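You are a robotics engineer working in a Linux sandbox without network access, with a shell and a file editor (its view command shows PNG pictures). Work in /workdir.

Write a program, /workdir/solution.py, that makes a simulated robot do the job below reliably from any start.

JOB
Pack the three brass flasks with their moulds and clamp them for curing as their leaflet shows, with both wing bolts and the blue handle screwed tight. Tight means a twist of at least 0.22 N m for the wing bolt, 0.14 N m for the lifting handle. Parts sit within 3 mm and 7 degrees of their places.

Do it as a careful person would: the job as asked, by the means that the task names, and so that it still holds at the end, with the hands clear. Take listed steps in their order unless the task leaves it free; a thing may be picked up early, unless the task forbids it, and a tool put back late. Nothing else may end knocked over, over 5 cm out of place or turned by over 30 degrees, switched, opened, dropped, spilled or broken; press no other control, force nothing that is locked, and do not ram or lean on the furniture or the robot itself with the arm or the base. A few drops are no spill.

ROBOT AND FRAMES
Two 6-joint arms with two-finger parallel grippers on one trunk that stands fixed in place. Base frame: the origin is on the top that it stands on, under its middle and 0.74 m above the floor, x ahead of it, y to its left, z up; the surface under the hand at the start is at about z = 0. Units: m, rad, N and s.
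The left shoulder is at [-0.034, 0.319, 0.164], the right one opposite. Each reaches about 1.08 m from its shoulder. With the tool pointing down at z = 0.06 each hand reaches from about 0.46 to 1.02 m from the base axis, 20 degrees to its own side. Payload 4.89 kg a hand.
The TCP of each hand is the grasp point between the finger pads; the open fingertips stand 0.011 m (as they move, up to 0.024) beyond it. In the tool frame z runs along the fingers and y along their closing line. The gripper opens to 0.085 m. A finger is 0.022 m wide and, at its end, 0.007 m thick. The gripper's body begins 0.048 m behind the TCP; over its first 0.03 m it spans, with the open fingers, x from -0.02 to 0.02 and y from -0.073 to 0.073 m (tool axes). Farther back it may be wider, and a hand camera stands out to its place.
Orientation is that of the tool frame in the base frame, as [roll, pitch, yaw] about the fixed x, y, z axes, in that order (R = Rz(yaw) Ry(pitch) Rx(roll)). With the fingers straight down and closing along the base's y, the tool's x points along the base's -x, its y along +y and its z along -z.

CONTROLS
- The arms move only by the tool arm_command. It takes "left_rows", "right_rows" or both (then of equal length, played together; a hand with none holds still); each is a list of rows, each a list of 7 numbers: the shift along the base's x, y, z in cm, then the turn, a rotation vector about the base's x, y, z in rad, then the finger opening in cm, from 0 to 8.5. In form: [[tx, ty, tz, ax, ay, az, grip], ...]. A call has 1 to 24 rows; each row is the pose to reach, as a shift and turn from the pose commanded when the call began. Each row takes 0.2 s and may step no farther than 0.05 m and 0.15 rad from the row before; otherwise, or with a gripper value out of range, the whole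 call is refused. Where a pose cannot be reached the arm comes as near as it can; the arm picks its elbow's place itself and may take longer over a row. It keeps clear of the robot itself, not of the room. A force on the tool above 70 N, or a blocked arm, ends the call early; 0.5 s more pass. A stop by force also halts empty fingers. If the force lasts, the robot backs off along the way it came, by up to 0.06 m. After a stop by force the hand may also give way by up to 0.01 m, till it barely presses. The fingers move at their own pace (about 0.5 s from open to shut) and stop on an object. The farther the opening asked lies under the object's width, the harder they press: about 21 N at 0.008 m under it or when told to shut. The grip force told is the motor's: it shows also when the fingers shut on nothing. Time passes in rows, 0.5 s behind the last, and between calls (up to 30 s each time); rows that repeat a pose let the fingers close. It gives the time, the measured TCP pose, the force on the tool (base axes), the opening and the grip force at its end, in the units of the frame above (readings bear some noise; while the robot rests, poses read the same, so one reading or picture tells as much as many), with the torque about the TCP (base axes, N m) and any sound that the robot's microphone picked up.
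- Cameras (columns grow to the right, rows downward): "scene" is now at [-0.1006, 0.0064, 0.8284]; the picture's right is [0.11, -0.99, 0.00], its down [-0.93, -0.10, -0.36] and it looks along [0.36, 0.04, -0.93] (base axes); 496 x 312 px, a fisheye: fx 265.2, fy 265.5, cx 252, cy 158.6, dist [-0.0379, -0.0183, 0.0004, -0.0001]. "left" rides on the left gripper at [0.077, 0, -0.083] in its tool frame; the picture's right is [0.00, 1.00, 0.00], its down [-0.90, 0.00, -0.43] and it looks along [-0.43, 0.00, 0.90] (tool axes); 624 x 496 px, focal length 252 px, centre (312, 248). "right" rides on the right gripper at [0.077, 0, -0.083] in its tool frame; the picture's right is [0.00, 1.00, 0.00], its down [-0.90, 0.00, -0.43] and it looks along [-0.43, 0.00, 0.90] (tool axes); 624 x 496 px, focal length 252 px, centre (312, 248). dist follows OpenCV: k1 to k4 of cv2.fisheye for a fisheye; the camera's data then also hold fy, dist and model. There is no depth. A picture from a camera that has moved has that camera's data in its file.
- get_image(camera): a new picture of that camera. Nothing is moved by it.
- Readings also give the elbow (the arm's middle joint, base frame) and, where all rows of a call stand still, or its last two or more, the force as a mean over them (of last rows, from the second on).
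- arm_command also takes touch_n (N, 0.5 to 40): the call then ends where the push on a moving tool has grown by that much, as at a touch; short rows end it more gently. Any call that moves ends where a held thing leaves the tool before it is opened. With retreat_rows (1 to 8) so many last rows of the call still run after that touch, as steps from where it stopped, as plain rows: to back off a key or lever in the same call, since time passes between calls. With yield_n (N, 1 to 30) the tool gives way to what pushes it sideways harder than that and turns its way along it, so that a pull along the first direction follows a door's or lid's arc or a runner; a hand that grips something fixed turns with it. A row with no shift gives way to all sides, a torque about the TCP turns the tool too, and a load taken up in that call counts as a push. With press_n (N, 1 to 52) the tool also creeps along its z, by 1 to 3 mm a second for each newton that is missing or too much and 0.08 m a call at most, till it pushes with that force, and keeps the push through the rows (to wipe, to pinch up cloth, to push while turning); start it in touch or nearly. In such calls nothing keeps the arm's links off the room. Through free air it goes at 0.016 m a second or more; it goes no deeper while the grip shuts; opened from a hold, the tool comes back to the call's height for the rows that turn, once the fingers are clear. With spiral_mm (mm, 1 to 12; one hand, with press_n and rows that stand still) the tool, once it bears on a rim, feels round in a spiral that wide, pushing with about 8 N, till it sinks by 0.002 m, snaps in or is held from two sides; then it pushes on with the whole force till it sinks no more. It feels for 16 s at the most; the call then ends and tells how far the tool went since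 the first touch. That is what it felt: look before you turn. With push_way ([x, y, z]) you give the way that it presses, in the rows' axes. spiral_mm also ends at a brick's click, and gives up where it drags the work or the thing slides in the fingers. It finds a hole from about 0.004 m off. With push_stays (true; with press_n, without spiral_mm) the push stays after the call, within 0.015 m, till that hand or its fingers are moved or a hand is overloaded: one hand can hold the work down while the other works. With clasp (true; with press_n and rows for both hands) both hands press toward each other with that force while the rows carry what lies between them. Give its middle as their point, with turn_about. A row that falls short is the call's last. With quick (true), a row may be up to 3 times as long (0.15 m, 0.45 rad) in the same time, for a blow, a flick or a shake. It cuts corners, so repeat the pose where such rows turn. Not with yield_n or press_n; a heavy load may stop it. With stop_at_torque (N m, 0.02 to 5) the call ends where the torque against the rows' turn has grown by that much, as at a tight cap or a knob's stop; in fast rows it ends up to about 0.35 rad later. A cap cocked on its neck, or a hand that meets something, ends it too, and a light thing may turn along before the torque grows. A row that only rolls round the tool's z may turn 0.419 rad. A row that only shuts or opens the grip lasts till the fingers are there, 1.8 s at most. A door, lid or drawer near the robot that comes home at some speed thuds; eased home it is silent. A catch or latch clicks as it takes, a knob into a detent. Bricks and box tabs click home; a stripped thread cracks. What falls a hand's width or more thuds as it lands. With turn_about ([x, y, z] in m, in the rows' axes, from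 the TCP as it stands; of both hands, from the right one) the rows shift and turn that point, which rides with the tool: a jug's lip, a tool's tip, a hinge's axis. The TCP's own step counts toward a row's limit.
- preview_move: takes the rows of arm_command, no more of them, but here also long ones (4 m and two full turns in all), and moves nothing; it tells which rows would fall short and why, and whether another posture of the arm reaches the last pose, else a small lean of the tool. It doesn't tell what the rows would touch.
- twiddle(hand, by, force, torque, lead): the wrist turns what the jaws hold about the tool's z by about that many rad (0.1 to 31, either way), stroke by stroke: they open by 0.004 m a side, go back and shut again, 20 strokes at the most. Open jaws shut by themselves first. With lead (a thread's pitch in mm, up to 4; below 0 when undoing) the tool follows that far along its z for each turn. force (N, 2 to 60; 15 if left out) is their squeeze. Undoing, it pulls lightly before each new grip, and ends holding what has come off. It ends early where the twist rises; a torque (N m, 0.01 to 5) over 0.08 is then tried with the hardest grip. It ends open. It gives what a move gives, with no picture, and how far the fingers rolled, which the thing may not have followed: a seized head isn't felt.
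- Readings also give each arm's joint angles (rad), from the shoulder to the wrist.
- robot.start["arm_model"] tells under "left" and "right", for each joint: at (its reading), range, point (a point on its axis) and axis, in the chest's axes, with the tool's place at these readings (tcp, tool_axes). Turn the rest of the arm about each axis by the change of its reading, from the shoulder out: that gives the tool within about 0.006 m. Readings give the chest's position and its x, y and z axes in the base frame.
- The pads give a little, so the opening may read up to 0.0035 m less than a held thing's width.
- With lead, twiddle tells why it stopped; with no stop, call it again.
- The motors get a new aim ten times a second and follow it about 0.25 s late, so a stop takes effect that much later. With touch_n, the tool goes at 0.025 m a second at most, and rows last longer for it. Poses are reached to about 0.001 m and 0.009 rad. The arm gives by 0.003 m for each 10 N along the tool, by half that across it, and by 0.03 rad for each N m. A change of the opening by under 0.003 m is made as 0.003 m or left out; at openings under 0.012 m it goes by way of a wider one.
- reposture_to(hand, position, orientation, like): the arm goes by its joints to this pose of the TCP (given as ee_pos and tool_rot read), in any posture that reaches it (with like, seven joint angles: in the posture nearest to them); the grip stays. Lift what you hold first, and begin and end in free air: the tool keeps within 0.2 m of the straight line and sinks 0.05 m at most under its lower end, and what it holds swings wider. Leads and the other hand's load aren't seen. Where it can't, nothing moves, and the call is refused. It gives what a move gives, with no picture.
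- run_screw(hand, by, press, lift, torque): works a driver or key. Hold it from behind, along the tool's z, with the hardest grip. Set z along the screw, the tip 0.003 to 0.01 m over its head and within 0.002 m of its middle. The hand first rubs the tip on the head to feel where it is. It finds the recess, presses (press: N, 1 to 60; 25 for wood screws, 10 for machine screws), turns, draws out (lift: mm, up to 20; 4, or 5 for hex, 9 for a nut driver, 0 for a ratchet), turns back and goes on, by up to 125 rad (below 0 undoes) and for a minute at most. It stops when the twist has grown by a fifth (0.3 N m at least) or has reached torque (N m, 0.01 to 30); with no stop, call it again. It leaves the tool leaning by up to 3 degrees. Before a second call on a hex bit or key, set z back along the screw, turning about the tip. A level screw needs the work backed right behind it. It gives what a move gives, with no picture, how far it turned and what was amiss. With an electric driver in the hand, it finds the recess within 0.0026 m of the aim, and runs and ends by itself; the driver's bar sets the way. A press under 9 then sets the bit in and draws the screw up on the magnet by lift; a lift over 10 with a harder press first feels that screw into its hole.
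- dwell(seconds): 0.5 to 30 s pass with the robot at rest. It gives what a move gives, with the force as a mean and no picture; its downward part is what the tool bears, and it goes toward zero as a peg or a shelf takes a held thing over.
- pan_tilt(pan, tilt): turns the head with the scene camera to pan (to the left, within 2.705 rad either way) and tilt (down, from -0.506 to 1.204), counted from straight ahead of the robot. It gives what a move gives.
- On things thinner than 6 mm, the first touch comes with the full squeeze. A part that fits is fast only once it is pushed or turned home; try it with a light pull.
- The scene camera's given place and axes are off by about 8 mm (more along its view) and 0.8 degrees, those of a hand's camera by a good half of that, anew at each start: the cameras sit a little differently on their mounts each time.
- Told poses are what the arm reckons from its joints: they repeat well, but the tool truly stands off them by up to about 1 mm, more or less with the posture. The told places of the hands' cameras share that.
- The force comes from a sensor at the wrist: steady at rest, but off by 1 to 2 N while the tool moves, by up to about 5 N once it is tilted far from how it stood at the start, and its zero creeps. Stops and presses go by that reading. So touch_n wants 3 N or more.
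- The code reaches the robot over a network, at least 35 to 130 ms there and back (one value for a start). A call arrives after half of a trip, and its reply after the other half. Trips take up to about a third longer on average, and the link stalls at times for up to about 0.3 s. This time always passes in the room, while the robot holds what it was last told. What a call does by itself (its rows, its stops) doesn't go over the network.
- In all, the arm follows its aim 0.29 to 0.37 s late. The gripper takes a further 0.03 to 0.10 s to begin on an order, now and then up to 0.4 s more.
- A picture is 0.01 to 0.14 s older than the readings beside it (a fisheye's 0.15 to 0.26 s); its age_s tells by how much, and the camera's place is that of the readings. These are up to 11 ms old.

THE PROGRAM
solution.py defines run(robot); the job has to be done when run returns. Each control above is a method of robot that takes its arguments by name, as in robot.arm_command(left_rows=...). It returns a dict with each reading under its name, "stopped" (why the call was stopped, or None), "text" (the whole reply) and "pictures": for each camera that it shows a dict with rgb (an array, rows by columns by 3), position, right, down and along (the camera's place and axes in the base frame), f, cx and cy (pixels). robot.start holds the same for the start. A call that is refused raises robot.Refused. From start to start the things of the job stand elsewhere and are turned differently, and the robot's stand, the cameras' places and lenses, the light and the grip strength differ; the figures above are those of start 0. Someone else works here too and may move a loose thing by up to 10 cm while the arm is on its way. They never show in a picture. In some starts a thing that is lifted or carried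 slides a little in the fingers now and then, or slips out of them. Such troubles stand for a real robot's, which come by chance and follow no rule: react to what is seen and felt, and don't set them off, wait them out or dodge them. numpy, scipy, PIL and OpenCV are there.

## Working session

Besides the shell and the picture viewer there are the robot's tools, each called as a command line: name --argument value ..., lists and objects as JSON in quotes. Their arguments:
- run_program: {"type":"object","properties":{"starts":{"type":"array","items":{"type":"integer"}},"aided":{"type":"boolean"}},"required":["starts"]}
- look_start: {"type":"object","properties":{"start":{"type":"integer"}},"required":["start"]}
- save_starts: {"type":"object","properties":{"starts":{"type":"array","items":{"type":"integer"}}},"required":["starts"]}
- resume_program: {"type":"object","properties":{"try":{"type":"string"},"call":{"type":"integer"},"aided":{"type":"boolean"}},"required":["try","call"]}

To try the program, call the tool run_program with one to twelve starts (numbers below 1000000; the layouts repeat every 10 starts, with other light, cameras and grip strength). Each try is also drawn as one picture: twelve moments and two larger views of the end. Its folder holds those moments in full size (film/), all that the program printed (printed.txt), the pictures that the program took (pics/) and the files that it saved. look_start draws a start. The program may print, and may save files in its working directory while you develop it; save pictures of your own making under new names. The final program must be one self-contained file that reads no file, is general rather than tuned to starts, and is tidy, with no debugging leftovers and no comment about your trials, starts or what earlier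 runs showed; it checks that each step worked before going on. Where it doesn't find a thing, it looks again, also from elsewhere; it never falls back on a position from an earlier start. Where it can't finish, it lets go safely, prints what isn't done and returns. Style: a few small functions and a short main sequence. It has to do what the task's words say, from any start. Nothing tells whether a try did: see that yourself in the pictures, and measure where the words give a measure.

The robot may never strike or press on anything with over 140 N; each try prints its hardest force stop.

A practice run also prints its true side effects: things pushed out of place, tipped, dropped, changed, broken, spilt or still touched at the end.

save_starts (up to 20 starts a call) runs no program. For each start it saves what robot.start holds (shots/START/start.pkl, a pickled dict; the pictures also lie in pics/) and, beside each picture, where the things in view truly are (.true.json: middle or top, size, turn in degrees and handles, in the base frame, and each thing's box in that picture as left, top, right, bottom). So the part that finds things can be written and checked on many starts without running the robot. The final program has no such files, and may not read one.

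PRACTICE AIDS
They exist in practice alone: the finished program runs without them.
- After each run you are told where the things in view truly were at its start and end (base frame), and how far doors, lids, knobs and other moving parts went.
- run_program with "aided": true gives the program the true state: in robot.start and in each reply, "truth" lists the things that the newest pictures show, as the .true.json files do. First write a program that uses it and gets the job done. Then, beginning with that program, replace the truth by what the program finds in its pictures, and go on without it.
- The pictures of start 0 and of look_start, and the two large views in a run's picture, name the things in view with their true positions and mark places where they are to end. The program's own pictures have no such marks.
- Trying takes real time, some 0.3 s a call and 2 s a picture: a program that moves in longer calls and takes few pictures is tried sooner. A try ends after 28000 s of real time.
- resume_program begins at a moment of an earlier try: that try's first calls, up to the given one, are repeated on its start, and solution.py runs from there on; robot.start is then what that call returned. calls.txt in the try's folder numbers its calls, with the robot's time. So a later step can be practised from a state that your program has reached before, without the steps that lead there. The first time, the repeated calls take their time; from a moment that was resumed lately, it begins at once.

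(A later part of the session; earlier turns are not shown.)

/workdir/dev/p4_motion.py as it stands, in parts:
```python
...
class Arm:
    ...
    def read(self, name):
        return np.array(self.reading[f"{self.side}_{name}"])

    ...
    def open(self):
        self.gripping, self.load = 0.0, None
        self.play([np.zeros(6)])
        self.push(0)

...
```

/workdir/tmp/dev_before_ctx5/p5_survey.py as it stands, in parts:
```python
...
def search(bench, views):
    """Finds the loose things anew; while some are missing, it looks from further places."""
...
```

```bash
cd /workdir/dev; cat p4_motion.py; cat hooks.py; cat rl.py; cat ed.py; cat build.sh resume.sh force_pull.py
```

```text
# ---------------------------------------------------------------- moving

WIDE, PLAY, SQUEEZE = 0.085, 0.009, 0.008
RISE, PITCH, GIVE, READING_ERROR = 0.055, 0.00125, 0.00033, 0.0016


def holding(load, width):
    """Spheres round the hand and its load."""
    return np.vstack([hand_spheres(width), np.insert(load.points[::6], 3, 0.003, axis=1)])


class Arm:
    """An arm with its hand and camera.

    `aim`: the pose last commanded; `gripping`: the width gripped; `load`: what is carried, in the tool frame;
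    `source`: the thing as it lay before, and the sideways approach by which it was taken;
    `camera`: the camera's told place on the tool, which is the usual one unless it clearly differs.
    """

    def __init__(self, robot, side):
        self.robot, self.side, self.reading = robot, side, robot.start
        self.mount, self.bias, self.out_of_reach = np.zeros(7), np.zeros(3), []
        self.aim, self.opening, self.gripping, self.pushing = self.pose, WIDE, 0.0, 0
        self.load = self.source = None
        away = (inv(self.pose) @ told_pose(robot.start["pictures"][side]) - CAMERA)[:3, 3]
        self.camera = shift(*away * (np.abs(away) > READING_ERROR)) @ CAMERA

    def read(self, name):
        return np.array(self.reading[f"{self.side}_{name}"])

    @property
    def pose(self):
        pose = shift(*self.read("ee_pos") + self.bias + self.mount[6] * UP)
        pose[:3, :3] = Rotation.from_euler("xyz", self.read("tool_rot")).as_matrix()
        return pose

    @property
    def joints(self):
        return np.delete(self.read("joint angles"), 2)

    @property
    def hand(self):
        return holding(self.load, self.gripping) if self.load else hand_spheres(self.gripping or self.opening)

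    def send(self, steps, **options):
        opening = max(self.gripping - SQUEEZE, 0) if self.gripping else self.opening
        rows = [[*(step * [100, 100, 100, 1, 1, 1]).tolist(), 100 * opening] for step in steps]
        self.reading = self.robot.arm_command(**{f"{self.side}_rows": rows}, **options)
        if self.gripping and abs(self.read("grip_width") - self.gripping) > 0.003:
            self.aim, self.load = self.pose, None
            raise Failed(f"the {self.side} hand does not hold its part")
        return self.reading["stopped"]

    def play(self, steps, **stop):
        """Plays six-vectors counted from the aim, and tells whether the stop asked for ended them."""
        way, stopped = steps[-1], self.send(steps, **stop)
        goal = self.aim = moved(self.aim, way)
        if stopped and way.any():
            self.aim = moved(goal, way * (offset(goal, self.pose) @ way) / (way @ way))
        miss = offset(self.aim, self.pose) * [1, 1, not self.pushing, 1, 1, 1]
        if norm(miss[:3]) > 0.005 or norm(miss[3:]) > 0.05 or stopped and not stop:
            is_held_back = not stopped and norm(self.read("force")) > 10
            self.aim = goal if is_held_back else self.pose
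            self.out_of_reach.append(goal)
            raise Failed(stopped or "the hand is held back") if stopped or is_held_back else NoWay("the arm fell short")
        self.aim = moved(self.aim, 0.2 * miss)
        return bool(stopped)

    def close(self, width):
        self.gripping = width
        self.play([np.zeros(6)])

    def open(self):
        self.gripping, self.load = 0.0, None
        self.play([np.zeros(6)])
        self.push(0)

    def push(self, newtons):
        """Bears down on what is gripped, by commanding the hand as far below its aim as the arm gives under that force."""
        more, self.pushing = newtons - self.pushing, newtons
        if more:
            self.send([np.array([0, 0, -GIVE * more, 0, 0, 0])])

    def press(self, **search):
        self.send([np.zeros(6)] * 2, press_n=6, push_way=[0, 0, -1], **search)
        self.aim = self.pose

    def follow(self, poses):
        for first in range(0, len(poses), 24):
            self.play([offset(self.aim, pose) for pose in poses[first:first + 24]])

    def line(self, pose, **stop):
        way = offset(self.aim, pose)
        count = int(max(norm(way[:3]) / 0.04, norm(way[3:]) / 0.13)) + 1
        return self.play([way * (k + 1) / count for k in range(count)], **stop)

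    def roll(self, angle, rise=0.0):
        """Turns clockwise about the vertical."""
        way = np.array([0, 0, rise, 0, 0, -angle])
        self.play([way * share for share in np.linspace(0, 1, int(abs(angle) / 0.41) + 2)[1:]])

    def sweep(self, start, end):
        """Moves along a straight line in joint space."""
        ends = np.linspace(start, end, 25)
        steps = np.array([offset(*pair) for pair in itertools.pairwise(forward(self.side, q)[0] for q in ends)])
        count = int(24 * max(norm(steps[:, :3], axis=1).max() / 0.04, norm(steps[:, 3:], axis=1).max() / 0.125)) + 1
        self.follow([forward(self.side, q)[0] for q in [*np.linspace(start, end, count + 1)[1:], end]])

    def look(self):
        """A new view. The camera's place is told more truly than the tool's, so it corrects the latter."""
        picture = self.robot.get_image(camera=self.side)["pictures"][self.side]
        view = View(picture, self.mount, float(self.read("grip_width")), self.camera)
        self.bias += (view.tool - self.pose)[:3, 3]
        return view


# ---------------------------------------------------------------- keeping clear

READY = np.array([0.0, 0.0, 0.5, 0.5, np.pi / 2, 0.0])
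REST = {"left": READY, "right": np.array([1.2, 0.0, 0.4, 0.4, np.pi / 2, 1.2])}
MAST = np.vstack([beads((0, 0, 0, 52), (0, 0, 60, 52), 3), beads((55, 0, 105, 32), (-60, 0, 105, 40), 5),
                  beads((15, 0, 120, 38), (-240, 0, 730, 38), 18), beads((-100, 0, 840, 85), (-200, 0, 840, 85), 2)])
PEDESTAL = beads((60, -420, 0, 96), (60, -420, 170, 86), 5)
# The controller keeps the fingers' knuckles well away from the foot of either arm.
KNUCKLES, FEET = beads((0, -54, -45, 15), (0, 54, -45, 15), 2), beads((60, -420, 25, 114), (60, 420, 25, 114), 2)
OVERHANG = 0.106
WALL = [(0, 0), (500, 0), (500, 2000), (0, 2000)]
LEVERS = np.array([0.8, 0.8, 0.6, 0.35, 0.3, 0.1])


def ridge(frame, profile, low=-2000, high=2000):
    """A solid with a profile of (x, z) in mm, drawn out along the frame's y."""
    return planes_of(prism(np.array(profile, float), low, high, axes=(0, 2, 1))) @ inv(frame)


def floor(height):
    return ridge(shift(z=height), [(-2000, 0), (2000, 0), (2000, -500), (-2000, -500)])


class Bench:
    """The things on the table, those that are packed, those whose place is unsure, and the solids of the room."""

    def __init__(self, robot):
        self.left, self.right = self.arms = [Arm(robot, side) for side in ("left", "right")]
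        self.things, self.packed, self.unsure, self.first_views = [], [], set(), []
        self.next_seat, self.left_edge = np.eye(4), -np.inf
        self.strokes, self.torques = collections.Counter(), collections.Counter()
        self.room = [floor(0.06), ridge(np.eye(4), [(300, 0), (900, 0), (900, 200), (300, 200)]),
                     ridge(shift(y=-0.53) @ turn("z", -np.pi / 2), WALL)]

    def other(self, arm):
        return self.right if arm is self.left else self.left

    def without(self, *things):
        bench = copy.copy(self)
        bench.things = [thing for thing in self.things if thing not in things]
        return bench

    def gap(self, points):
        """How far some points keep from all things, seen from above."""
        return cdist(points[::3, :2], np.vstack([thing.points[::3, :2] for thing in self.things])).min()

    def loose(self, kind):
        return [thing for thing in self.things if thing.kind is kind and thing not in self.packed]


class Space:
    """All that one arm has to keep clear of, with the other arm where it is or at the given joints."""

    def __init__(self, bench, arm, other_joints=None, extra=()):
        other = bench.other(arm)
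        tool, links = forward(other.side, other.joints if other_joints is None else other_joints)
        self.side, self.out_of_reach, self.pedestal = arm.side, arm.out_of_reach, carried(MIRROR[arm.side], PEDESTAL)
        self.spheres = np.vstack([MAST, carried(MIRROR[other.side], PEDESTAL), grown(links, 0.015),
                                  grown(carried(tool, other.hand), 0.008)])
        self.solids = np.vstack([[*bench.room, *extra], *(thing.solids for thing in bench.things)])

    def pinch(self, joints, hand, margin=0.0):
        """By how much the arm lacks ample room, in mm; infinite where it comes too close to something."""
        if joints is None:
            return np.inf
        tool, links = forward(self.side, joints)
        hand = carried(tool, hand)
        own = np.vstack([hand, links])
        heights = np.maximum(self.solids[..., :3] @ own[:, :3].T + self.solids[..., 3:], 0)
        gaps = np.minimum(np.hypot(heights[:, :20].max(1), heights[:, 20:].max(1)).min(0), apart(own, self.spheres))
        gaps[:len(hand)] = np.minimum(gaps[:len(hand)], apart(hand, np.vstack([self.pedestal, grown(links[:20], 0.022)])))
        gaps, radii = np.r_[gaps, apart(carried(tool, KNUCKLES), FEET)] - margin, np.r_[own[:, 3], KNUCKLES[:, 3]]
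        return np.inf if (gaps < 1.1 * radii).any() else max((1.7 * radii - gaps).max(), 0) / MM

    def pinch_at(self, poses, hand):
        """The worst pinch over tool poses that follow each other without the wrist having to unwind."""
        joints = [inverse(self.side, pose) for pose in poses]
        if any(q is None for q in joints) or np.abs(np.diff(joints, axis=0)).max(initial=0) > 1.5:
            return np.inf
        if any((np.abs(pose - bad) < [0.15, 0.15, 0.15, 0.025]).all() for bad in self.out_of_reach for pose in poses):
            return np.inf
        worst = 0.0
        for q in joints:
            worst = max(worst, self.pinch(q, hand)) if worst < np.inf else worst
        return worst

    def is_free(self, start, end, hand, margin=0.0):
        count = int(span(start, end) / 0.02) + 2
        return all(self.pinch(q, hand, margin) < np.inf for q in np.linspace(start, end, count)[1:])

    def has_exit(self, pose, hand):
        joints = inverse(self.side, pose)
        return any(self.pinch(q, hand, 0.014) < np.inf for q in exits(self, joints, hand))


def apart(spheres, others):
    """How far the middle of each sphere lies from the nearest of the others."""
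    return (cdist(spheres[:, :3], others[:, :3]) - others[:, 3]).min(1)


def span(*joints):
    return (np.abs(np.diff(joints, axis=0)) @ LEVERS).sum()


def exits(space, joints, hand, margin=0.0):
    """The joints themselves and those that can be reached from them by rising or drawing back."""
    tool, upright = forward(space.side, joints)[0], np.r_[joints[0], READY[1:5], joints[5]]
    ways = [inverse(space.side, shift(z=height) @ tool) for height in (0.04, 0.08, 0.13, 0.2)]
    ways += [inverse(space.side, shift(z=0.035) @ tool @ shift(y=aside)) for aside in (-0.035, 0.035)]
    ways += [joints + share * (upright - joints) for share in (0.15, 0.3, 0.6, 1.0)]
    return (tuple(q) for q in [joints, *ways] if q is not None and (q is joints or space.is_free(joints, q, hand, margin)))


def route(bench, arm, goal, end_margin):
    """The shortest of some ways over the things to the goal's joints, with a wide margin if there is one."""
    start, hand = arm.joints, arm.hand
    near, far = Space(bench, arm), Space(bench, arm, extra=[floor(0.028)])
    if near.pinch(goal, hand, end_margin) < np.inf:
        ends = [list(exits(near, joints, hand, -0.003)) for joints in (start, goal)]
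        for margin in (0.014, 0.004):
            is_free = functools.cache(lambda a, b: far.is_free(np.array(a), np.array(b), hand, margin))
            firsts, lasts = ([q for q in end if is_free(q, q)] for end in ends)
            ways = [(a, *hub, b) for a in firsts for b in lasts for hub in ([], [tuple(READY)])]
            for way in sorted(ways, key=lambda way: span(start, *way, goal)):
                if all(is_free(*leg) for leg in itertools.pairwise(way)):
                    return [start, *way, goal]
        arm.out_of_reach.append(forward(arm.side, goal)[0])
    raise NoWay(f"the {arm.side} arm finds no free way")


def swing(bench, arm, goal, margin=0.0):
    for leg in itertools.pairwise(route(bench, arm, goal, margin)):
        if span(*leg):
            arm.sweep(*leg)


def travel(bench, arm, pose, margin=-0.002):
    swing(bench, arm, inverse(arm.side, pose), margin)


def rest(bench, arm):
    if span(arm.joints, REST[arm.side]) > 0.03 and not arm.load:
        swing(bench, arm, REST[arm.side])
        arm.opening = WIDE


# ================================================================ development hooks
import pickle as _pk, traceback as _tb, base64 as _b64
np.set_printoptions(precision=1, suppress=True, linewidth=250)
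_LOG, _LOOKS, _S = open("log.txt", "w", buffering=1), [], dict(calls=0, clock=0.0, truth=[], bench=None, step=0, skip=0, packed=[])
def _log(*a): print("%4d %6.1f" % (_S["calls"], _S["clock"]), *a, file=_LOG)
def _name(a): return a.kind.name if isinstance(a, Thing) else a.name if isinstance(a, Kind) else a.side if isinstance(a, Arm) else "%.3g" % a if isinstance(a, (int, float)) else ""
def _d(a, b): d = offset(a, b); return np.r_[d[:3] * 1000, d[3:] / DEG]
def _truth(thing):
    key = {"lower half": "lower", "upper half": "upper", "pressure plate": "plate", "wing bolt": "bolt"}.get(thing.kind.name, thing.kind.name.split()[-1])
    c = apply(thing.pose, np.array([0, 0, .013 if key == "mould" else thing.kind.points[:, 2].max() / 2]))
    T = [t for t in _S["truth"] if key in t["name"] and (key == "base" or "base" not in t["name"])]
    if not T: return ""
    t = min(T, key=lambda t: norm(np.array(t["centre"]) - c))
    if norm(np.array(t["centre"]) - c) > .03: return ""
    return "err %s yaw %.1f tilt %s" % ((c - t["centre"]) * 1000, (heading(thing.pose) / DEG - t["yaw"] + 45) % 90 - 45, t.get("tilt"))
class _Robot:
    def __init__(s, r): s.r, s.start, s.Refused = r, r.start, r.Refused
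    def __getattr__(s, n):
        def call(**k):
            r = getattr(s.r, n)(**k); _S["calls"] += 1; _S["clock"] = r.get("clock", _S["clock"])
            if n == "get_image" and r.get("truth"): _S["truth"] = r["truth"]["things"] if isinstance(r["truth"], dict) else r["truth"]
            if n == "arm_command":
                side = "left" if "left_rows" in k else "right"
                odd = [l[:260] for l in r["text"].splitlines() if not l.startswith(("clock", "left_", "right_", "chest", "head", "left joints", "right joints", "stopped", "truth"))]
                if odd or r["stopped"] and "as much as was asked" not in r["stopped"]: _log("   !", side, (r["stopped"] or "")[:200] * ("as much as was asked" not in (r["stopped"] or "")), odd, r[side + "_force"])
            return r
        return call
def _wrap(name, after=None, before=None):
    f = globals()[name]
    def g(*a, **k):
        b = before(*a) if before else None
        try: r = f(*a, **k)
        except Failed as e:
            if after: _log(name, *map(_name, a), "FAILED", e)
            raise
        if after: _log(name, *[n for n in map(_name, a) if n], after(r, b, *a))
        return r
    globals()[name] = g
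_look = Arm.look
def _lk(arm):
    v = _look(arm); b = _S["bench"]
    _LOOKS.append(dict(call=_S["calls"], side=arm.side, mount=arm.mount.copy(), camera=arm.camera, opening=float(arm.read("grip_width")), tool=v.tool, aim=arm.aim, things=[(t.kind.name, t.pose) for t in b.things], packed=[b.things.index(t) for t in b.packed], load=arm.load and (arm.load.kind.name, arm.load.pose), truth=_S["truth"]))
    _pk.dump(_LOOKS, open("looks.pkl", "wb")); return v
Arm.look = _lk
_wrap("calibrate", lambda r, _, b, a, *v: "%s s %.2f" % (a.mount * 1000, np.median([support(r, t, b.things) for t in b.things if t.kind in FLASK])))
_wrap("recognise", lambda r, _, v: "%d views, missing %s" % (len(v), [k.name for k in missing(r)]))
def _tl(t): return np.arccos(np.clip(t.pose[2, 2], -1, 1)) / DEG
_wrap("examine", lambda r, _, v, g, sc: "%d views %.2f at %s tilt %.0f %s" % (len(v), r[1], r[0].middle * 1000, _tl(r[0]), _truth(r[0])))
_wrap("find_again", lambda r, _, b, t, v: "from %s to %s tilt %.0f fallen %s %s" % (t.place * 1000, r.place * 1000, _tl(r), r.has_fallen, _truth(r)))
_wrap("lay_down", lambda r, _, b, a, g, *x: "at %s tilt %.0f" % (g[:3, 3] * 1000, _tl(Thing(None, g))))
_wrap("take", lambda r, _, b, t, p: "%s cost %.1f tilt %.0f aside %.0f w %.4f g %.1f" % (p.arm.side, p.cost, np.arccos(-p.arm.aim[2, 2] * .9999) / DEG, p.grip.aside * 1000, p.arm.read("grip_width"), p.arm.read("grasp_force")))
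def _mid(t, p): return p @ shift(*t.kind.points.mean(0))
_wrap("refit", lambda r, p, v, t, sc, *l: "%s+%d s %.2f moved %s %s" % (t[0].kind.name, len(t) - 1, support(v, Thing(as_one(t), np.eye(4)), [x for x in sc if x not in t]), _d(_mid(t[0], p), _mid(t[0], t[0].pose))[[0, 1, 5]], _truth(t[0])), lambda v, t, *a: t[0].pose)
_bf = best_fit
def best_fit(*a):
    r = _bf(*a); _S["fits"] = _S.get("fits", [])[-1:] + [r]; return r
_wrap("sight_load", lambda r, p, v, l: "s %.2f/%.2f slid %s (free %s) %s" % (*[f[1] for f in _S["fits"]], _d(np.eye(4), inv(p) @ l.pose)[:5], _d(np.eye(4), inv(v.tool @ p) @ _S["fits"][1][0].pose)[[0, 2, 4]], _truth(Thing(l.kind, v.tool @ l.pose))), lambda v, l: l.pose)
_wrap("sight_spring", lambda r, p, v, l: "s %.2f/%.2f slid %s %s" % (*[f[1] for f in _S["fits"]], _d(np.eye(4), inv(p) @ l.pose)[:5], _truth(Thing(l.kind, v.tool @ l.pose))), lambda v, l: l.pose)
_wrap("has_taken_hold", lambda r, _, a, w: "%s" % r)
_wrap("set_down", lambda r, _, b, a, g: "%s miss %s F %s" % (r, a.load and _d(g, a.pose @ a.load.pose), a.read("force")))
_wrap("find_screw", lambda r, p, v, t: "s %.2f moved %s %s" % (_S["fits"][-1][1], _d(p, t.pose)[[0, 1, 5]], _truth(t)), lambda v, t: t.pose)
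_wrap("insert", lambda r, _, b, k, seat: "on seat %s on base %s" % (_d(seat(), r.pose)[[0, 1, 5]], _d(b.packed[0].pose, r.pose)[[0, 1, 5]]), lambda b, k, seat: _save(b, k.name))
_roll = Arm.roll
def _rl(a, angle, *r, **k):
    _roll(a, angle, *r, **k)
    if angle > 0 and a.gripping: _S.setdefault("T", []).append("%.0f" % (a.read("ft_torque")[2] * 100)); _S["end"] = "at %s F %s w %.1f g %.0f" % (a.pose[:3, 3] * 1000, a.read("force"), a.read("grip_width") * 1000, a.read("grasp_force"))
Arm.roll = _rl
_wrap("stroke", lambda r, i, a, *_: "idle %.0f/%.0f %s %s" % (i * 100, a.read("ft_torque")[2] * 100, " ".join(_S.pop("T")), _S["end"]), lambda a, *_: a.read("ft_torque")[2])
def _yaws(b, arm):
    arm.look(); B = [t for t in _S["truth"] if "base" in t["name"]] or [dict(centre=b.packed[0].place, yaw=heading(b.packed[0].pose) / DEG)]; B = B[0]; p = np.array(B["centre"])
    return "base %.0f,%.0f " % tuple(p[:2] * 1000) + " ".join("%d:%.0f,%.0f/%.0f" % (round(t["centre"][2] * 1000), *((t["centre"] - p)[:2] * 1000), (t["yaw"] - B["yaw"] + 90) % 180 - 90) for t in sorted(_S["truth"], key=lambda t: t["centre"][2]) if norm(t["centre"][:2] - p[:2]) < .02 and "mould" not in t["name"] and "base" not in t["name"] and "handle" not in t["name"])
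_wrap("tighten", lambda r, n, b, *a: _yaws(b, b.left) if _S["truth"] and n < _S["calls"] else "", lambda b, t, q: (b.torques[t] < q and _save(b, "tighten"), _S["calls"])[1])
_wrap("square_up", lambda r, _, b, *a: _yaws(b, b.left) if _S["truth"] else "", lambda b, *a: _save(b, "square up"))
_wrap("put_back", lambda r, _, b, *a: "")
_wrap("recover", lambda r, _, b: [(t.kind.name[:5], (t.place * 1000).round().tolist(), round(np.arccos(min(t.pose[2, 2], 1)) / DEG)) for t in b.things if t not in b.packed and (t.pose[2, 2] < .999 or t.place[2] > .005)], lambda b: _save(b, "recover"))
def _save(b, what):
    _pk.dump(dict(things=[(t.kind.name, t.pose) for t in b.things], packed=[b.things.index(t) for t in b.packed], room=b.room, arms=[(x.mount, x.bias, x.aim, x.opening) for x in b.arms], work=[(b.strokes[t], b.torques[t]) for t in b.packed], seat=b.next_seat, edge=b.left_edge, fallen=[t.has_fallen for t in b.things], unsure=[(b.things.index(t) if t in b.things else -1, t.kind.name, t.pose) for t in b.unsure]), open("state%04d.pkl" % _S["calls"], "wb"))
    _log("==", what)
_init = Bench.__init__
def _bi(b, robot): _init(b, robot); _S["bench"] = b
Bench.__init__ = _bi
def _resume(blob, calls):
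    st = _pk.loads(_b64.b64decode(blob)); K = {k.name: k for k in [*KIT, BOLT, RACK]}
    def sv(b):
        b.things = [Thing(K[n], p) for n, p in st["things"]]; b.packed = [b.things[i] for i in st["packed"]]; b.room = st["room"]
        for x, (m, bias, aim, op) in zip(b.arms, st["arms"]): x.mount, x.aim, x.opening = m, aim, op; x.bias = bias if np.shape(bias) == (3,) else np.zeros(3)
        for t, (n, q) in zip(b.packed, st.get("work", [])): b.strokes[t], b.torques[t] = n, q
        if st.get("expected"): b.next_seat = st["expected"][1]; b.unsure = {Thing(K[n.name], shift(.3, 0, 0)) for n in missing(b.things)}
        else:
            b.next_seat, b.left_edge = st["seat"], st["edge"]; b.unsure = {b.things[i] if i >= 0 else Thing(K[n], p) for i, n, p in st["unsure"]}
            for t, f in zip(b.things, st["fallen"]): t.has_fallen = f
        b.first_views = [View(p, b.left.mount, WIDE, b.left.camera) for p in [dict(p, rgb=cv2.imdecode(np.frombuffer(p["rgb"], "u1"), 1)) for p in st.get("pics", [])]]
        _S.update(calls=calls)
        if b.unsure:
            pc = pack_and_clamp
            def once(b):
                if _S.pop("fresh", 0): raise Failed("resumed")
                return pc(b)
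            _S["fresh"] = 1; globals()["pack_and_clamp"] = once
    globals()["survey"] = sv; globals()["unfold"] = lambda b: None
_run = run
def run(robot):
    try: _run(_Robot(robot))
    except Exception: _log(_tb.format_exc()); raise
    finally: _log("end")
_play = Arm.play
def _pl(a, steps, **k):
    goal = moved(a.aim, steps[-1])
    try: return _play(a, steps, **k)
    except Failed as e:
        _log("   play failed:", e, "miss", _d(goal, a.pose), "F", a.read("force"), "at", a.pose[:3, 3] * 1000, "q", a.joints.round(2).tolist(), _S.pop("T", "")); raise
Arm.play = _pl
_wrap("sight_bolt", lambda r, p, b, a, v: "s %.2f change %s other %s %s" % (min(f[1] for f in _S["fits"]), _d(a.pose @ p, a.pose @ a.load.pose), b.other(a).side, _truth(Thing(BOLT, a.pose @ a.load.pose))), lambda b, a, v: a.load.pose)
_wrap("best_slide", lambda r, *_: r and "%s from %s to %s" % (r[0].side, r[1][4][:3, 3] * 1000, r[1][5][:3, 3] * 1000))
_wrap("draw_in_reach", lambda r, *_: "", lambda b: _save(b, "reach"))
def _trace(name):
    f = globals()[name]
    def g(*a):
        try: return f(*a)
        except Failed: raise
        except Exception: _log("CRASH", _tb.format_exc()); raise
    globals()[name] = g
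_trace("persist")
from t11 import *
import glob
from PIL import Image
def looks(run):
    L=pickle.load(open(f'../runs/{run}/looks.pkl','rb')); F=sorted(f for f in glob.glob(f'../runs/{run}/pics/*.png') if not os.path.basename(f).startswith('000') and 'scene' not in f)
    F.sort(key=lambda f:int(os.path.basename(f).split('_')[0])); assert len(F)==len(L),(len(F),len(L))
    for l,f in zip(L,F): l['file']=f
    return {l['call']:l for l in L}
def picture(l):
    p=json.load(open(l['file'][:-3]+'json')); p['rgb']=np.array(Image.open(l['file']).convert('RGB')); return p
def view_of(l):
    v=View(picture(l),l['mount'].copy(),l['opening'],l.get('camera',CAMERA)); return v
def scene_of(l): return [Thing(KINDS[n],p) for n,p in l['things']]
def held_of(l): return Thing(KINDS[l['load'][0]],l['tool']@l['load'][1])
def d6(a,b): d=offset(a,b); return np.r_[d[:3]*1000,d[3:]/DEG].round(1)
def crop(im,v,p,k,w=150,h=150):
    u=(v.pixels(np.array(p))*k).astype(int); x=np.clip(u[0]-w*k//2,0,im.shape[1]-w*k); y=np.clip(u[1]-h*k//2,0,im.shape[0]-h*k); return im[y:y+h*k,x:x+w*k]
def save(ims,name='../tmp/v.png',cols=3):
    ims=list(ims); ims+=[ims[0]*0]*(-len(ims)%cols); Image.fromarray(np.vstack([np.hstack(ims[i:i+cols]) for i in range(0,len(ims),cols)])).save(name)
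def sub(f,a,b,n=1):
    s=open(f).read(); assert s.count(a)>=1,(f,a); open(f,'w').write(s.replace(a,b) if n==0 else s.replace(a,b,n))
def between(f,a,b,new):
    s=open(f).read(); i=s.index(a); j=s.index(b,i) if b else len(s); open(f,'w').write(s[:i]+new+s[j:])
P1,P2,P3,P4,P5,P6='p1_geometry.py p2_shapes.py p3_vision.py p4_motion.py p5_survey.py p6_job.py'.split()
cd /workdir/dev; cat p1_geometry.py p2_shapes.py p3_vision.py p4_motion.py p5_survey.py p6_job.py $* > ../solution.py; python3 -m py_compile ../solution.py && wc -l ../solution.py; rm -rf ../__pycache__
# resume.sh RUN STATE_NO CALL [extra.py]
cd /workdir/dev; python3 -c "
import base64,pickle,glob,json,cv2,numpy as np,os
from PIL import Image
st=pickle.load(open('../runs/$1/state%04d.pkl'%$2,'rb')); s='$1'.split('_')[1]
run=[r for r in sorted(glob.glob('../runs/*_'+s)) if os.path.exists(r+'/log.txt') and 'recognise' in open(r+'/log.txt').read()[:200]][-1]
F=sorted(f for f in glob.glob(run+'/pics/*left.png') if not os.path.basename(f).startswith('000'))[:6]
st['pics']=[dict(json.load(open(f[:-3]+'json')),rgb=cv2.imencode('.jpg',np.array(Image.open(f).convert('RGB')),[1,80])[1].tobytes()) for f in F]
print('_resume(%r,$3)'%base64.b64encode(pickle.dumps(st)))" > _res.py; bash build.sh hooks.py _res.py $4
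_bir = bolts_in_reach
def bolts_in_reach(bench, way): return _bir(bench, way) and bench.packed[0].place[1] + way[1] > -0.335
```

```bash
cd /workdir/runs; ls -d 04[3-6]_* | tr '\n' ' '; ls 046_67; echo; grep -n "== spring" -m1 046_67/log.txt; sed -n '/== pressure plate/,$p' 046_67/log.txt | cut -c1-210 | head -90
```

```text
044_start2 044_start42 045_start42 045_start44 045_start46 045_start50 045_start51 045_start52 045_start53 045_start55 045_start56 045_start57 045_start58 045_start59 046_start51 046_start52 046_start56 046_start60 046_start61 046_start62 046_start63 046_start64 046_start65 046_start67 046_start68 046_start69 ls: cannot access '046_67': No such file or directory
grep: 046_67/log.txt: No such file or directory
sed: can't read 046_67/log.txt: No such file or directory
```

```bash
cd /workdir/runs; ls 046_start67 | grep -v state; echo; sed -n '/== pressure plate/,$p' 046_start67/log.txt | cut -c1-200 | head -70; cat 046_start67/printed.txt
```

```text
calls.txt
film
film.png
log.txt
looks.pkl
pics
printed.txt
solution.py

 247  524.8 == pressure plate
 251  530.5 refit 0.5 pressure plate+0 s 0.70 moved [-0.3  0.9 -0. ] 
 255  537.9 take pressure plate left cost 1.6 tilt 16 aside 0 w 0.0381 g 42.6
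 258  541.3 sight_load pressure plate s 0.58/0.64 slid [-0.4 -0.  -0.   0.   0. ] (free [-1.  -0.5  0.2]) 
 258  541.3 refit 0.3 base+12 s 0.64 moved [-0.3 -0.1  0.2] 
 260  546.7 set_down left True miss [ 0.2 -0.   1.   0.2  0.1  0. ] F [-0.8  0.2 -2.5]
 263  549.5 refit 0.4 pressure plate+0 s 0.60 moved [ 0.2 -0.1 -0.1] 
 263  549.5 insert pressure plate on seat [ 0.2 -0.1 -0.1] on base [ 0.2 -0.2 -0.1]
 263  549.5 == spring
 265  552.6 refit 0.5 spring+0 s 0.91 moved [-0.2 -0.2  2. ] 
 269  559.2 take spring left cost 0.2 tilt 1 aside 0 w 0.0208 g 33.8
 271  561.9 sight_spring spring s 0.47/0.46 slid [ 0.   0.3 -0.  -0.   0. ] 
 271  561.9 refit 0.3 pressure plate+0 s 0.73 moved [-0.  -1.3 -0. ] 
 275  569.7    ! left stopped in row 2 (left hand): it sank and bears again, or is held from two sides; the commanded pose is now the measured one ['the left tool went since the first touch: [0.0008, 
 275  569.7 set_down left True miss [ 0.1 -0.1 -0.5 -0.5  0.2 -0. ] F [-0.2  0.2  0.4]
 278  572.3 refit 0.3 pressure plate+0 s 0.77 moved [ 0.  -0.6  0.5] 
 278  572.3 refit 0.4 spring+0 s 0.89 moved [ 0.2 -0.9 -0.2] 
 278  572.3 insert spring on seat [ 0.7 -0.3 -0.7] on base [-12.4  56.3  -0.4]
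 278  572.3 == spring
 281  576.6 refit 0.5 spring+0 s 0.85 moved [-0.2  0.5  1.8] 
 285  583.2 take spring left cost 0.2 tilt 1 aside 0 w 0.0208 g 35.4
 287  586.6 sight_spring spring s 0.48/0.51 slid [ 0.4  0.2  0.   0.  -0. ] 
 287  586.6 refit 0.3 pressure plate+1 s 0.56 moved [-0.2  1.1 -0.1] 
 291  609.1    ! left  ['the left tool went since the first touch: [-0.0009, -0.0001, 0.0]'] [2.2, -2.8, 5.7]
 291  609.1 set_down left True miss [-0.2 -0.2 -0.3 -0.3 -0.3  0.4] F [ 2.2 -2.8  5.7]
 294  612.2 refit 0.3 pressure plate+1 s 0.57 moved [ 4.4  0.7 -4.4] 
 294  612.2 refit 0.4 spring+0 s 0.82 moved [-0.5 -0.8  2. ] 
 294  612.2 insert spring on seat [-0.4 -0.7  6.4] on base [ 12.7 -60.2   2.2]
 294  612.2 == handle
 297  620.3 refit 0.5 handle+0 s 0.76 moved [-0.7  0.9 -2.4] 
 301  627.5 take handle left cost 7.1 tilt 8 aside 0 w 0.0340 g 42.0
 304  632.2 sight_load handle s 0.56/0.74 slid [-0.6  0.4  2.1  0.  -0.3] (free [-0.6  2.1 -0.3]) 
 304  632.2 refit 0.3 pressure plate+2 s 0.59 moved [-0.1 -0.7  0.4] 
 306  636.7 set_down left True miss [ 0.4 -0.5  0.8  0.  -0.  -0.2] F [-0.4 -1.   0.2]
 309  639.5 refit 0.3 pressure plate+2 s 0.65 moved [0.2 0.6 0.2] 
 309  639.5 refit 0.4 handle+0 s 0.73 moved [ 0.1 -0.3  1.4] 
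 309  639.5 insert handle on seat [  -0.    -0.9 -148.8] on base [   4.5   -1.2 -152.4]
 309  639.5 == tighten
 311  641.8 find_screw handle s 0.77 moved [ -0.3   0.2 -42.5] 
 320  655.0 stroke left handle 3.14 0.22 1 idle 0/0 3 at [ 301.3 -155.6  217. ] F [-1.3  0.2  9. ] w 33.5 g 42
 327  665.8 stroke left handle 3.14 0.22 1 idle -2/-1 2 at [ 301.5 -155.7  216. ] F [-0.8  1.1  6.3] w 33.5 g 42
 334  676.5 stroke left handle 3.14 0.22 1 idle 0/-2 1 at [ 301.3 -155.7  215.2] F [-0.3  1.6  6.2] w 33.5 g 42
 341  687.2 stroke left handle 3.14 0.22 1 idle 0/-2 2 at [ 301.4 -155.8  214.7] F [ 0.1 -2.   5.5] w 33.5 g 42
 348  698.3 stroke left handle 3.14 0.22 1 idle -1/-1 2 at [ 301.1 -155.5  214. ] F [-0.8  1.5  6.4] w 33.5 g 42
 355  709.2 stroke left handle 3.14 0.22 1 idle -1/-2 1 at [ 301.7 -155.8  213.4] F [-0.4 -1.4  5.7] w 33.5 g 42
 362  720.0 stroke left handle 3.14 0.22 1 idle -1/-2 1 at [ 301.3 -156.   212.7] F [-0.7  2.1  6.1] w 33.5 g 42
 377  737.1 stroke left handle 3.14 0.22 0 idle -2/-2 1 1 2 2 0 1 0 3 22 at [ 301.8 -156.1  212.3] F [-2.   0.5 21. ] w 33.5 g 42
 379  739.6 tighten handle 0.22 
 379  739.6 == square up
 386  753.6 refit 0.3 base+0 s 0.58 moved [-0.1  0.1  0.1] 
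 386  753.6 refit 0.3 pressure plate+3 s 0.53 moved [ 0.2 -1.  -0.3] 
 388  758.3 find_screw handle s 0.72 moved [ 0.7  0.2 37.8] 
 401  777.3 refit 0.3 base+0 s 0.57 moved [-0.1 -0.2 -0.1] 
 401  777.3 refit 0.3 pressure plate+3 s 0.53 moved [ 0.8 -0.2 -0.5] 
 401  777.3 square_up pressure plate handle 
 401  777.3 == wing bolt
 403  781.0 refit 0.5 wing bolt+0 s 0.71 moved [ 1.1 -1.7  0.8] 
 407  788.3 take wing bolt left cost 3.3 tilt 2 aside 0 w 0.0435 g 41.5
 418  816.2 refit 0.3 pressure plate+3 s 0.63 moved [-0.4  0.1 -0.5] 
 418  816.2 sight_bolt left s 0.59 change [-0.8  2.4 -0.   1.   0.5  0. ] other right 
 418  816.2 refit 0.3 pressure plate+3 s 0.63 moved [ 0. -0.  0.] 
 422  825.6 set_down left True miss [ 0.7 -0.7  0.3 -0.2 -0.1 -0.1] F [-0.2  0.5  0.2]
 425  828.2 refit 0.3 pressure plate+3 s 0.61 moved [ 0.5 -0.4  1. ] 
 425  828.2 refit 0.4 wing bolt+0 s 0.61 moved [-0.4  1.1 -0.4] 
 425  828.2 insert wing bolt on seat [ -0.8   2.9 179.6] on base [-13.8  61.5 179.6]
 425  828.2 == wing bolt
 427  832.1 refit 0.5 wing bolt+0 s 0.75 moved [ 0.  -1.2 -0.1] 
 431  839.4 take wing bolt left cost 5.1 tilt 24 aside 0 w 0.0435 g 42.0
 441  863.7 refit 0.3 pressure plate+3 s 0.60 moved [-0.2  1.3 -0.3] 
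 441  863.7 sight_bolt left s 0.54 change [ 0.1  2.6  0.2  1.4 -0.  -0. ] other right 
Looking again: the lid had to be slid out of a cramped place.
Done.
```

```bash
cd /workdir/runs; cat > ../dev/st1.py <<'E'
import glob,re,sys
for f in sorted(glob.glob('04[0-9]_*/log.txt')+glob.glob('05[0-9]_*/log.txt')):
    L=open(f).read().splitlines(); out=[]; cur=None; prev=None
    for i,l in enumerate(L):
        if '== ' in l: cur=l.split('== ')[1]
        if cur in('spring','handle') and 'set_down' in l:
            j=i-1; sp=''
            while '   ! ' in L[j]:
                m=re.search(r'first touch: (\[[^\]]*\]?)',L[j]); sp+=('S' if 'sank' in L[j] else 'X' if 'stopped' not in L[j] else '?'); j-=1
            n=int(l.split()[0])-int(L[j].split()[0]); dt=float(l.split()[1])-float(L[j].split()[1])
            mv=re.search(r'moved (\[.*?\])',L[i+1]) if 'plate' in L[i+1] else None
            out.append('%s %s n%d %.0fs %s %s'%(cur[0],'T' if 'True' in l else 'F',n,dt,sp,mv.group(1) if mv else ''))
    if out: print(f.split('/')[0][:3],f.split('/')[0][9:],' | '.join(out))
E
python3 ../dev/st1.py
```

```text
041 40 s T n4 8s S [-0.7  0.   0. ] | s T n4 8s S [0.3 0.1 0.3] | h T n2 5s  [0.4 0.8 0.4]
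041 41 s T n2 4s  [-0.2 -0.   0.1] | s T n4 8s S [-0.1 -0.3  0. ] | h T n2 5s  [ 0.1  0.6 -0.4]
041 43 s T n2 4s  [0.  1.4 0. ] | s T n4 8s S [-0.3  0.6  0.8] | h T n2 5s  [ 0.3  0.7 -0.2]
041 45 s T n4 22s X [ 1.5 -0.1  0.8] | s T n2 4s  [-0.1  0.   0. ] | h T n2 4s  [ 0.1  1.  -0. ]
041 47 s T n2 4s  [-0.2  0.3 -0. ] | s T n3 5s  [-0.1  0.  -0.1] | h T n2 5s  [-0.3  0.6 -0.4]
041 48 s T n2 4s  [-0.  -1.  -0.1] | s T n4 8s S [-0.3  0.6 -0.5] | h T n2 4s  [-0.   0.6  0.1]
041 49 s T n2 4s  [0.1 0.6 0. ] | s T n4 8s S [ 0.  -0.3 -0.1] | h T n2 5s  [ 0.   0.7 -0.1]
045 42 s T n2 4s  [-0.1 -0.4  0. ] | s T n3 5s  [0.2 0.4 0.1] | h T n2 4s  [ 0.4  0.1 -0. ]
045 44 s T n3 5s  [ 0.1  0.2 -0.1] | s T n2 4s  [0.1 0.2 0.1] | h T n4 22s X [ 0.3 -0.5  6.9]
045 46 s T n3 5s  [-0.3 -0.1 -0.1] | s T n2 4s  [-0.   0.   0.2] | h T n2 4s  [-0.1 -0.  -0. ]
045 50 s T n3 5s  [-0.1  0.5  0.2] | s T n4 8s S [-0.2  0.2  0.2] | h T n2 5s  [ 0.5  1.  -0. ]
045 53 s T n4 8s S [-0.2  0.7 -0. ] | s T n4 8s S [-0.4  0.2  0.6] | h T n2 5s  [ 0.2  1.4 -0. ]
045 55 s T n4 8s S [-0.3 -0.1 -0.3] | s T n2 4s  [ 0.5 -0.   0. ] | h T n0 0s  [-0.5  0.2  2.6]
045 56 s T n2 4s  [-0.   0.6  0. ] | s T n4 8s S [ 0.1  0.4 -0.4] | h T n2 4s  [ 0.4  0.2 -0.1]
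045 57 s T n2 4s  [-0.2  0.4  0. ] | s T n2 4s  [ 0.  -0.   0.1] | h T n2 5s  [-0.9  1.4 -0.4]
045 58 s T n4 8s S [-0.5 -0.   0.1] | s T n2 4s  [-0.1  0.1 -0. ] | h T n4 23s X [0.3 0.7 3.9]
045 59 s T n2 4s  [-0.  -0.2  0. ] | s T n4 9s S [-0.3  0.3  2.2] | h T n2 5s  [0.2 0.4 0. ]
046 51 s T n2 4s  [-0.1  1.4  0.1] | s T n4 8s S [-0.1  0.8  0.9] | h T n2 5s  [0.3 0.8 0. ]
046 52 s T n4 9s S [ 0.1  1.9 -0.4] | s T n4 8s S [ 0.1 -0.2 -0.4] | h T n2 4s  [0.1 1.  0.1]
046 60 s T n4 8s S [-0.3 -0.3 -0.1] | s T n2 4s  [-0.  -0.1  0. ] | h T n2 4s  [0.9 1.2 0.1]
046 61 s T n2 4s  [-0.   0.1  0.1] | s T n2 4s  [0.1 0.1 0.2] | h T n2 4s  [-0.   0.6 -0.3]
046 62 s T n2 4s  [0.  0.2 0.1] | s T n4 8s S [-0.9  0.   0. ] | h T n2 5s  [ 0.1  0.4 -0.1]
046 63 s T n2 4s  [0.  0.4 0.1] | s T n2 4s  [-0.2 -0.2 -0.2] | h T n2 4s  [ 0.1  0.9 -0.2]
046 65 s T n2 4s  [-0.3  1.1  0. ] | s T n2 4s  [-0.   0.1  0. ] | h T n2 4s  [0.1 0.6 0. ]
046 67 s T n4 8s S [ 0.  -0.6  0.5] | s T n4 22s X [ 4.4  0.7 -4.4] | h T n2 4s  [0.2 0.6 0.2]
046 68 s T n2 4s  [ 0.   0.4 -0. ] | s T n4 8s S [ 0.  -0.1  0. ] | h T n2 5s  [0.8 1.2 0.2]
046 69 s T n2 4s  [ 0.1  1.4 -0. ] | s T n2 4s  [-0.1 -0.3 -0.2] | h T n2 5s  [ 0.4  1.1 -0.2]
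```

```bash
cd /workdir/dev; cat t11.py | head -70; cat t92.py; sed -n '/== reach/,$p' ../runs/046_start56/log.txt | cut -c1-200 | head -24
```

```text
from t10 import *
import lib
KINDS={k.name:k for k in [*KIT,BOLT,RACK]}
def load(s,R):
    b=R.bench=Bench(R); T,b.room=pickle.load(open(f'../tmp/world{s}.pkl','rb')); b.things=[Thing(KINDS[n],p) for n,p in T]; b.packed=b.loose(BASE); return b
class V: pass
def look(arm): v=V(); v.tool=arm.aim; return v
def sb(bench,arm,own):
    v=views_from(bench, bench.other(arm), side_vantages(arm), 1)[0]; rest(bench,bench.other(arm))
    out.append('side%+.0f'%(((heading(v.tool)-heading(arm.aim))/DEG+180)%360-180))
def stub():
    sd=lib.set_down; lib.set_down=lambda *a:sd(*a) or True
    Arm.look=look; lib.visible_edges=lambda *a:[]; Arm.press=lambda a,**k:None; lib.sight_load=lib.sight_spring=lambda v,l:None; lib.find_screw=lambda v,t:None; lib.sight_bolt=sb; lib.fit=lambda *a,**k:None; lib.support=lambda *a,**k:1
    def sv(b): room=b.room; b.room=Bench(b.left.robot).room; travel(b,b.left,OVERVIEW[0]); b.right.sweep(b.right.joints,READY); rest(b,b.right); b.room=room; rest(b,b.left); out.append('rv%d'%len(views_from(b,b.right,vantages(b.packed[0].place),9)))
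    lib.survey=sv; su=lib.views_of_stack; lib.views_of_stack=lambda b,n:(lambda v:out.append("sv"+",".join("%.0f"%(heading(x.tool)/DEG%360) for x in v)) or v)(su(b,n)); lib.recover=lambda b:b.unsure.clear()
    n=[0]; bs=lib.best_slide; so=lib.slide_out; last=[]
    def best_slide(*a): last[:]=[bs(*a)]; return last[0]
    def slide_out(b,t,*a):
        try: so(b,t,*a)
        except NoWay: raise
        except Failed:
            arm,path=last[0]; w=(path[5]-path[4])[:3,3]; t.pose=shift(*w*(1-.012/norm(w)))@t.pose; out.append('DRAW%s%s yaw%.0f tilt%.0f'%(arm.side[0],w.round(3),heading(path[0])/DEG,np.arccos(-path[0][2,2])/DEG)); raise
    lib.best_slide=best_slide; lib.slide_out=slide_out; dr=lib.draw_in_reach
    def dir_(b):
        try: dr(b)
        except Failed as e: out.append('PULL:'+str(e)[-12:]); raise
    lib.draw_in_reach=dir_
    def st(arm,kind,angle,torque,free):
        arm.roll(angle,0); n[0]+=1; return n[0]%2==0
    lib.stroke=st
    tk=lib.take
    def take(b,t,p):
        sp=Space(b,p.arm,REST[b.other(p.arm).side]); g=p.grip; tl=np.arcsin(-g.pose[0,2]); d=(g.pose-grip_on(t.kind,tl))[:3,3]*1000; pin=sp.pinch_at(approach(t.pose@g.spin@g.pose,g.aside),hand_spheres(g.opening))
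        out.append(t.kind.name[:3]+('R' if p.arm.side=='right' else '')+('%+.0f'%(tl/DEG) if abs(tl)>.01 else '')+('x%.0f'%d[0] if abs(d[0])>1 else '')+('s' if g.aside else '')+('^' if d[2]>1 else '')+('n' if g.opening<t.kind.width+.008 else '')+('(%.0f)'%pin if pin>2.5 else ''))
        return tk(b,t,p)
    lib.take=take; tg=lib.reach_screw
    def gs(b,t): a,x=tg(b,t); out.append('turn:'+a.side[0]); return a,x
    lib.reach_screw=gs
out=[]
if __name__=='__main__':
  stub()
  for s in map(int,sys.argv[1:]):
    R=Fake(s); b=load(s,R); out.clear(); t0=time.time()
    try: lib.survey(b); persist(b,pack_and_clamp,lib.recover); res='ok'
    except Failed as e: res='FAIL '+str(e)
    print(s,res,'t %.0f cpu %.0f'%(R.t,time.time()-t0),' '.join(out),flush=True)
from t11 import *
import contextlib,io
def world(s):
    T,room=pickle.load(open(f'../tmp/world{s}.pkl','rb')); m=shift(y=.2 if s==6 else 0)
    return [Thing(KINDS[n],m@p) for n,p in T],[r@inv(m) for r in room]
W=[world(s) for s in range(10)]
def gap(a,b): return cdist(a.points[::2,:2],b.points[::2,:2]).min() if norm((a.place-b.place)[:2])>.03 else 0
def room_gap(t,room):
    P=np.c_[t.points[:,:2],0*t.points[:,0],1+0*t.points[:,0]]
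    return min((r@P.T).max(0).min() for r in room[1:3])
def foot_gap(t,dy): return min(norm(t.points[:,:2]+[0,dy]-[.06,-.42],axis=1).min()-.075,norm(t.points[:,:2]+[0,dy],axis=1).min()-.05)
def make(seed):
    rng=np.random.default_rng(seed); dy=rng.choice([0,0,0,0,-.2,-.1]); things0,room=W[rng.integers(10)]
    while 1:
        things=[]
        rack=[t for t in W[rng.integers(10)][0] if t.kind in (RACK,HANDLE,BOLT)]; c=rack[0].place*[1,1,0]
        m=shift(*c+np.r_[rng.normal(size=2)*.01,0])@turn('z',rng.normal()*.2)@shift(*-c); things=[Thing(t.kind,m@t.pose) for t in rack]
        if min(room_gap(t,room) for t in things)<.015: continue
        for kind in [k for k in KIT if k is not HANDLE]:
            for _ in range(300):
                src=[t for t in W[rng.integers(10)][0] if t.kind is kind]; t=src[rng.integers(len(src))]
                t=Thing(kind,shift(*rng.normal(size=2)*.008)@t.pose@turn('z',rng.normal()*.1))
                if room_gap(t,room)>.015 and foot_gap(t,dy)>.018 and all(gap(t,o)>(.02 if BASE in (kind,o.kind) else .017) for o in things): things.append(t); break
            else: break
        else:
            m=shift(y=dy); return [Thing(t.kind,m@t.pose) for t in things],[r@inv(m) for r in room],dy
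if __name__=='__main__':
  if len(sys.argv)==1:
    for things,room in W:
        T=[t for t in things if t.kind not in IN_RACK]
        print('gap %.0f base %.0f room %.0f foot %.0f'%(1000*min(gap(a,b) for a,b in itertools.combinations(T,2)),1000*min(gap(a,b) for a in T for b in T if a.kind is BASE and b is not a),1000*min(room_gap(t,room) for t in T),1000*min(foot_gap(t,-.2*(things is W[6][0])) for t in T)))
    sys.exit()
  stub()
  for s in map(int,sys.argv[1:]):
    R=Fake(s%10); b=R.bench=Bench(R); b.things,b.room,dy=make(s); b.packed=b.loose(BASE); b.room[-1]=fence(b); out.clear(); t0=time.time(); f=io.StringIO()
    try:
        with contextlib.redirect_stdout(f): lib.survey(b); persist(b,pack_and_clamp,lib.recover)
        res='ok'
    except Failed as e: res='FAIL '+f.getvalue().splitlines()[-1]
    print(s,dy,res,'t %.0f cpu %.0f'%(R.t,time.time()-t0),' '.join(out),flush=True)
 279  652.4 == reach
 285  666.2    ! left stopped in row 17 (left hand): the held thing left the tool; the commanded pose is now the measured one [] [-0.4, -0.5, -0.6]
 285  666.2    play failed: the left hand does not hold its part miss [ 0.1 -6.9 -0.3  0.1 -0.1 -0.1] F [-0.4 -0.5 -0.6] at [ 274.5 -269.8   61.3] q [1.02, 0.6, 1.82, 2.9, 1.39, -0.32] 
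 285  666.2 draw_in_reach  FAILED the left hand does not hold its part
 285  666.2 == recover
 309  710.1 refit 0.3 base+12 s 0.60 moved [-0.1  0.4 -0.1] 
 309  710.1 recover [('handl', [450.0, -558.0, 27.0], 0)]
 309  710.1 == reach
 315  727.9    ! left stopped in row 17 (left hand): the held thing left the tool; the commanded pose is now the measured one [] [-1.1, -1.2, -0.3]
 315  727.9    play failed: the left hand does not hold its part miss [ 0.7 -6.1 -0.3 -0.1 -0.1 -0.1] F [-1.1 -1.2 -0.3] at [ 277.9 -268.3   61.3] q [1.01, 0.6, 1.82, 2.9, 1.37, -0.35] 
 315  727.9 draw_in_reach  FAILED the left hand does not hold its part
 315  727.9 == recover
 338  770.1 refit 0.3 base+12 s 0.59 moved [-0.1  0.4 -0.1] 
 338  770.1 recover [('handl', [450.0, -558.0, 27.0], 0)]
 338  770.1 == reach
 344  788.1    ! left stopped in row 18 (left hand): the held thing left the tool; the commanded pose is now the measured one [] [-0.9, -1.0, 0.0]
 344  788.1    play failed: the left hand does not hold its part miss [ 0.3 -4.9 -0.2 -0.2  0.2  0. ] F [-0.9 -1.   0. ] at [ 279.3 -266.6   61.5] q [1.0, 0.59, 1.82, 2.9, 1.36, -0.37] 
 344  788.1 draw_in_reach  FAILED the left hand does not hold its part
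 344  788.1 == recover
 367  830.8 refit 0.3 base+12 s 0.57 moved [-0.1  0.4 -0.1] 
 367  830.8 recover [('handl', [450.0, -558.0, 27.0], 0)]
 367  830.8 == reach
 373  849.6    ! left stopped in row 20 (left hand): the held thing left the tool; the commanded pose is now the measured one [] [-1.5, -0.2, -0.2]
 373  849.6    play failed: the left hand does not hold its part miss [-0.1  2.8 -0.7  0.4 -0.1 -0.1] F [-1.5 -0.2 -0.2] at [ 280.3 -267.7   60.8] q [1.0, 0.6, 1.81, 2.88, 1.36, -0.39] 
```

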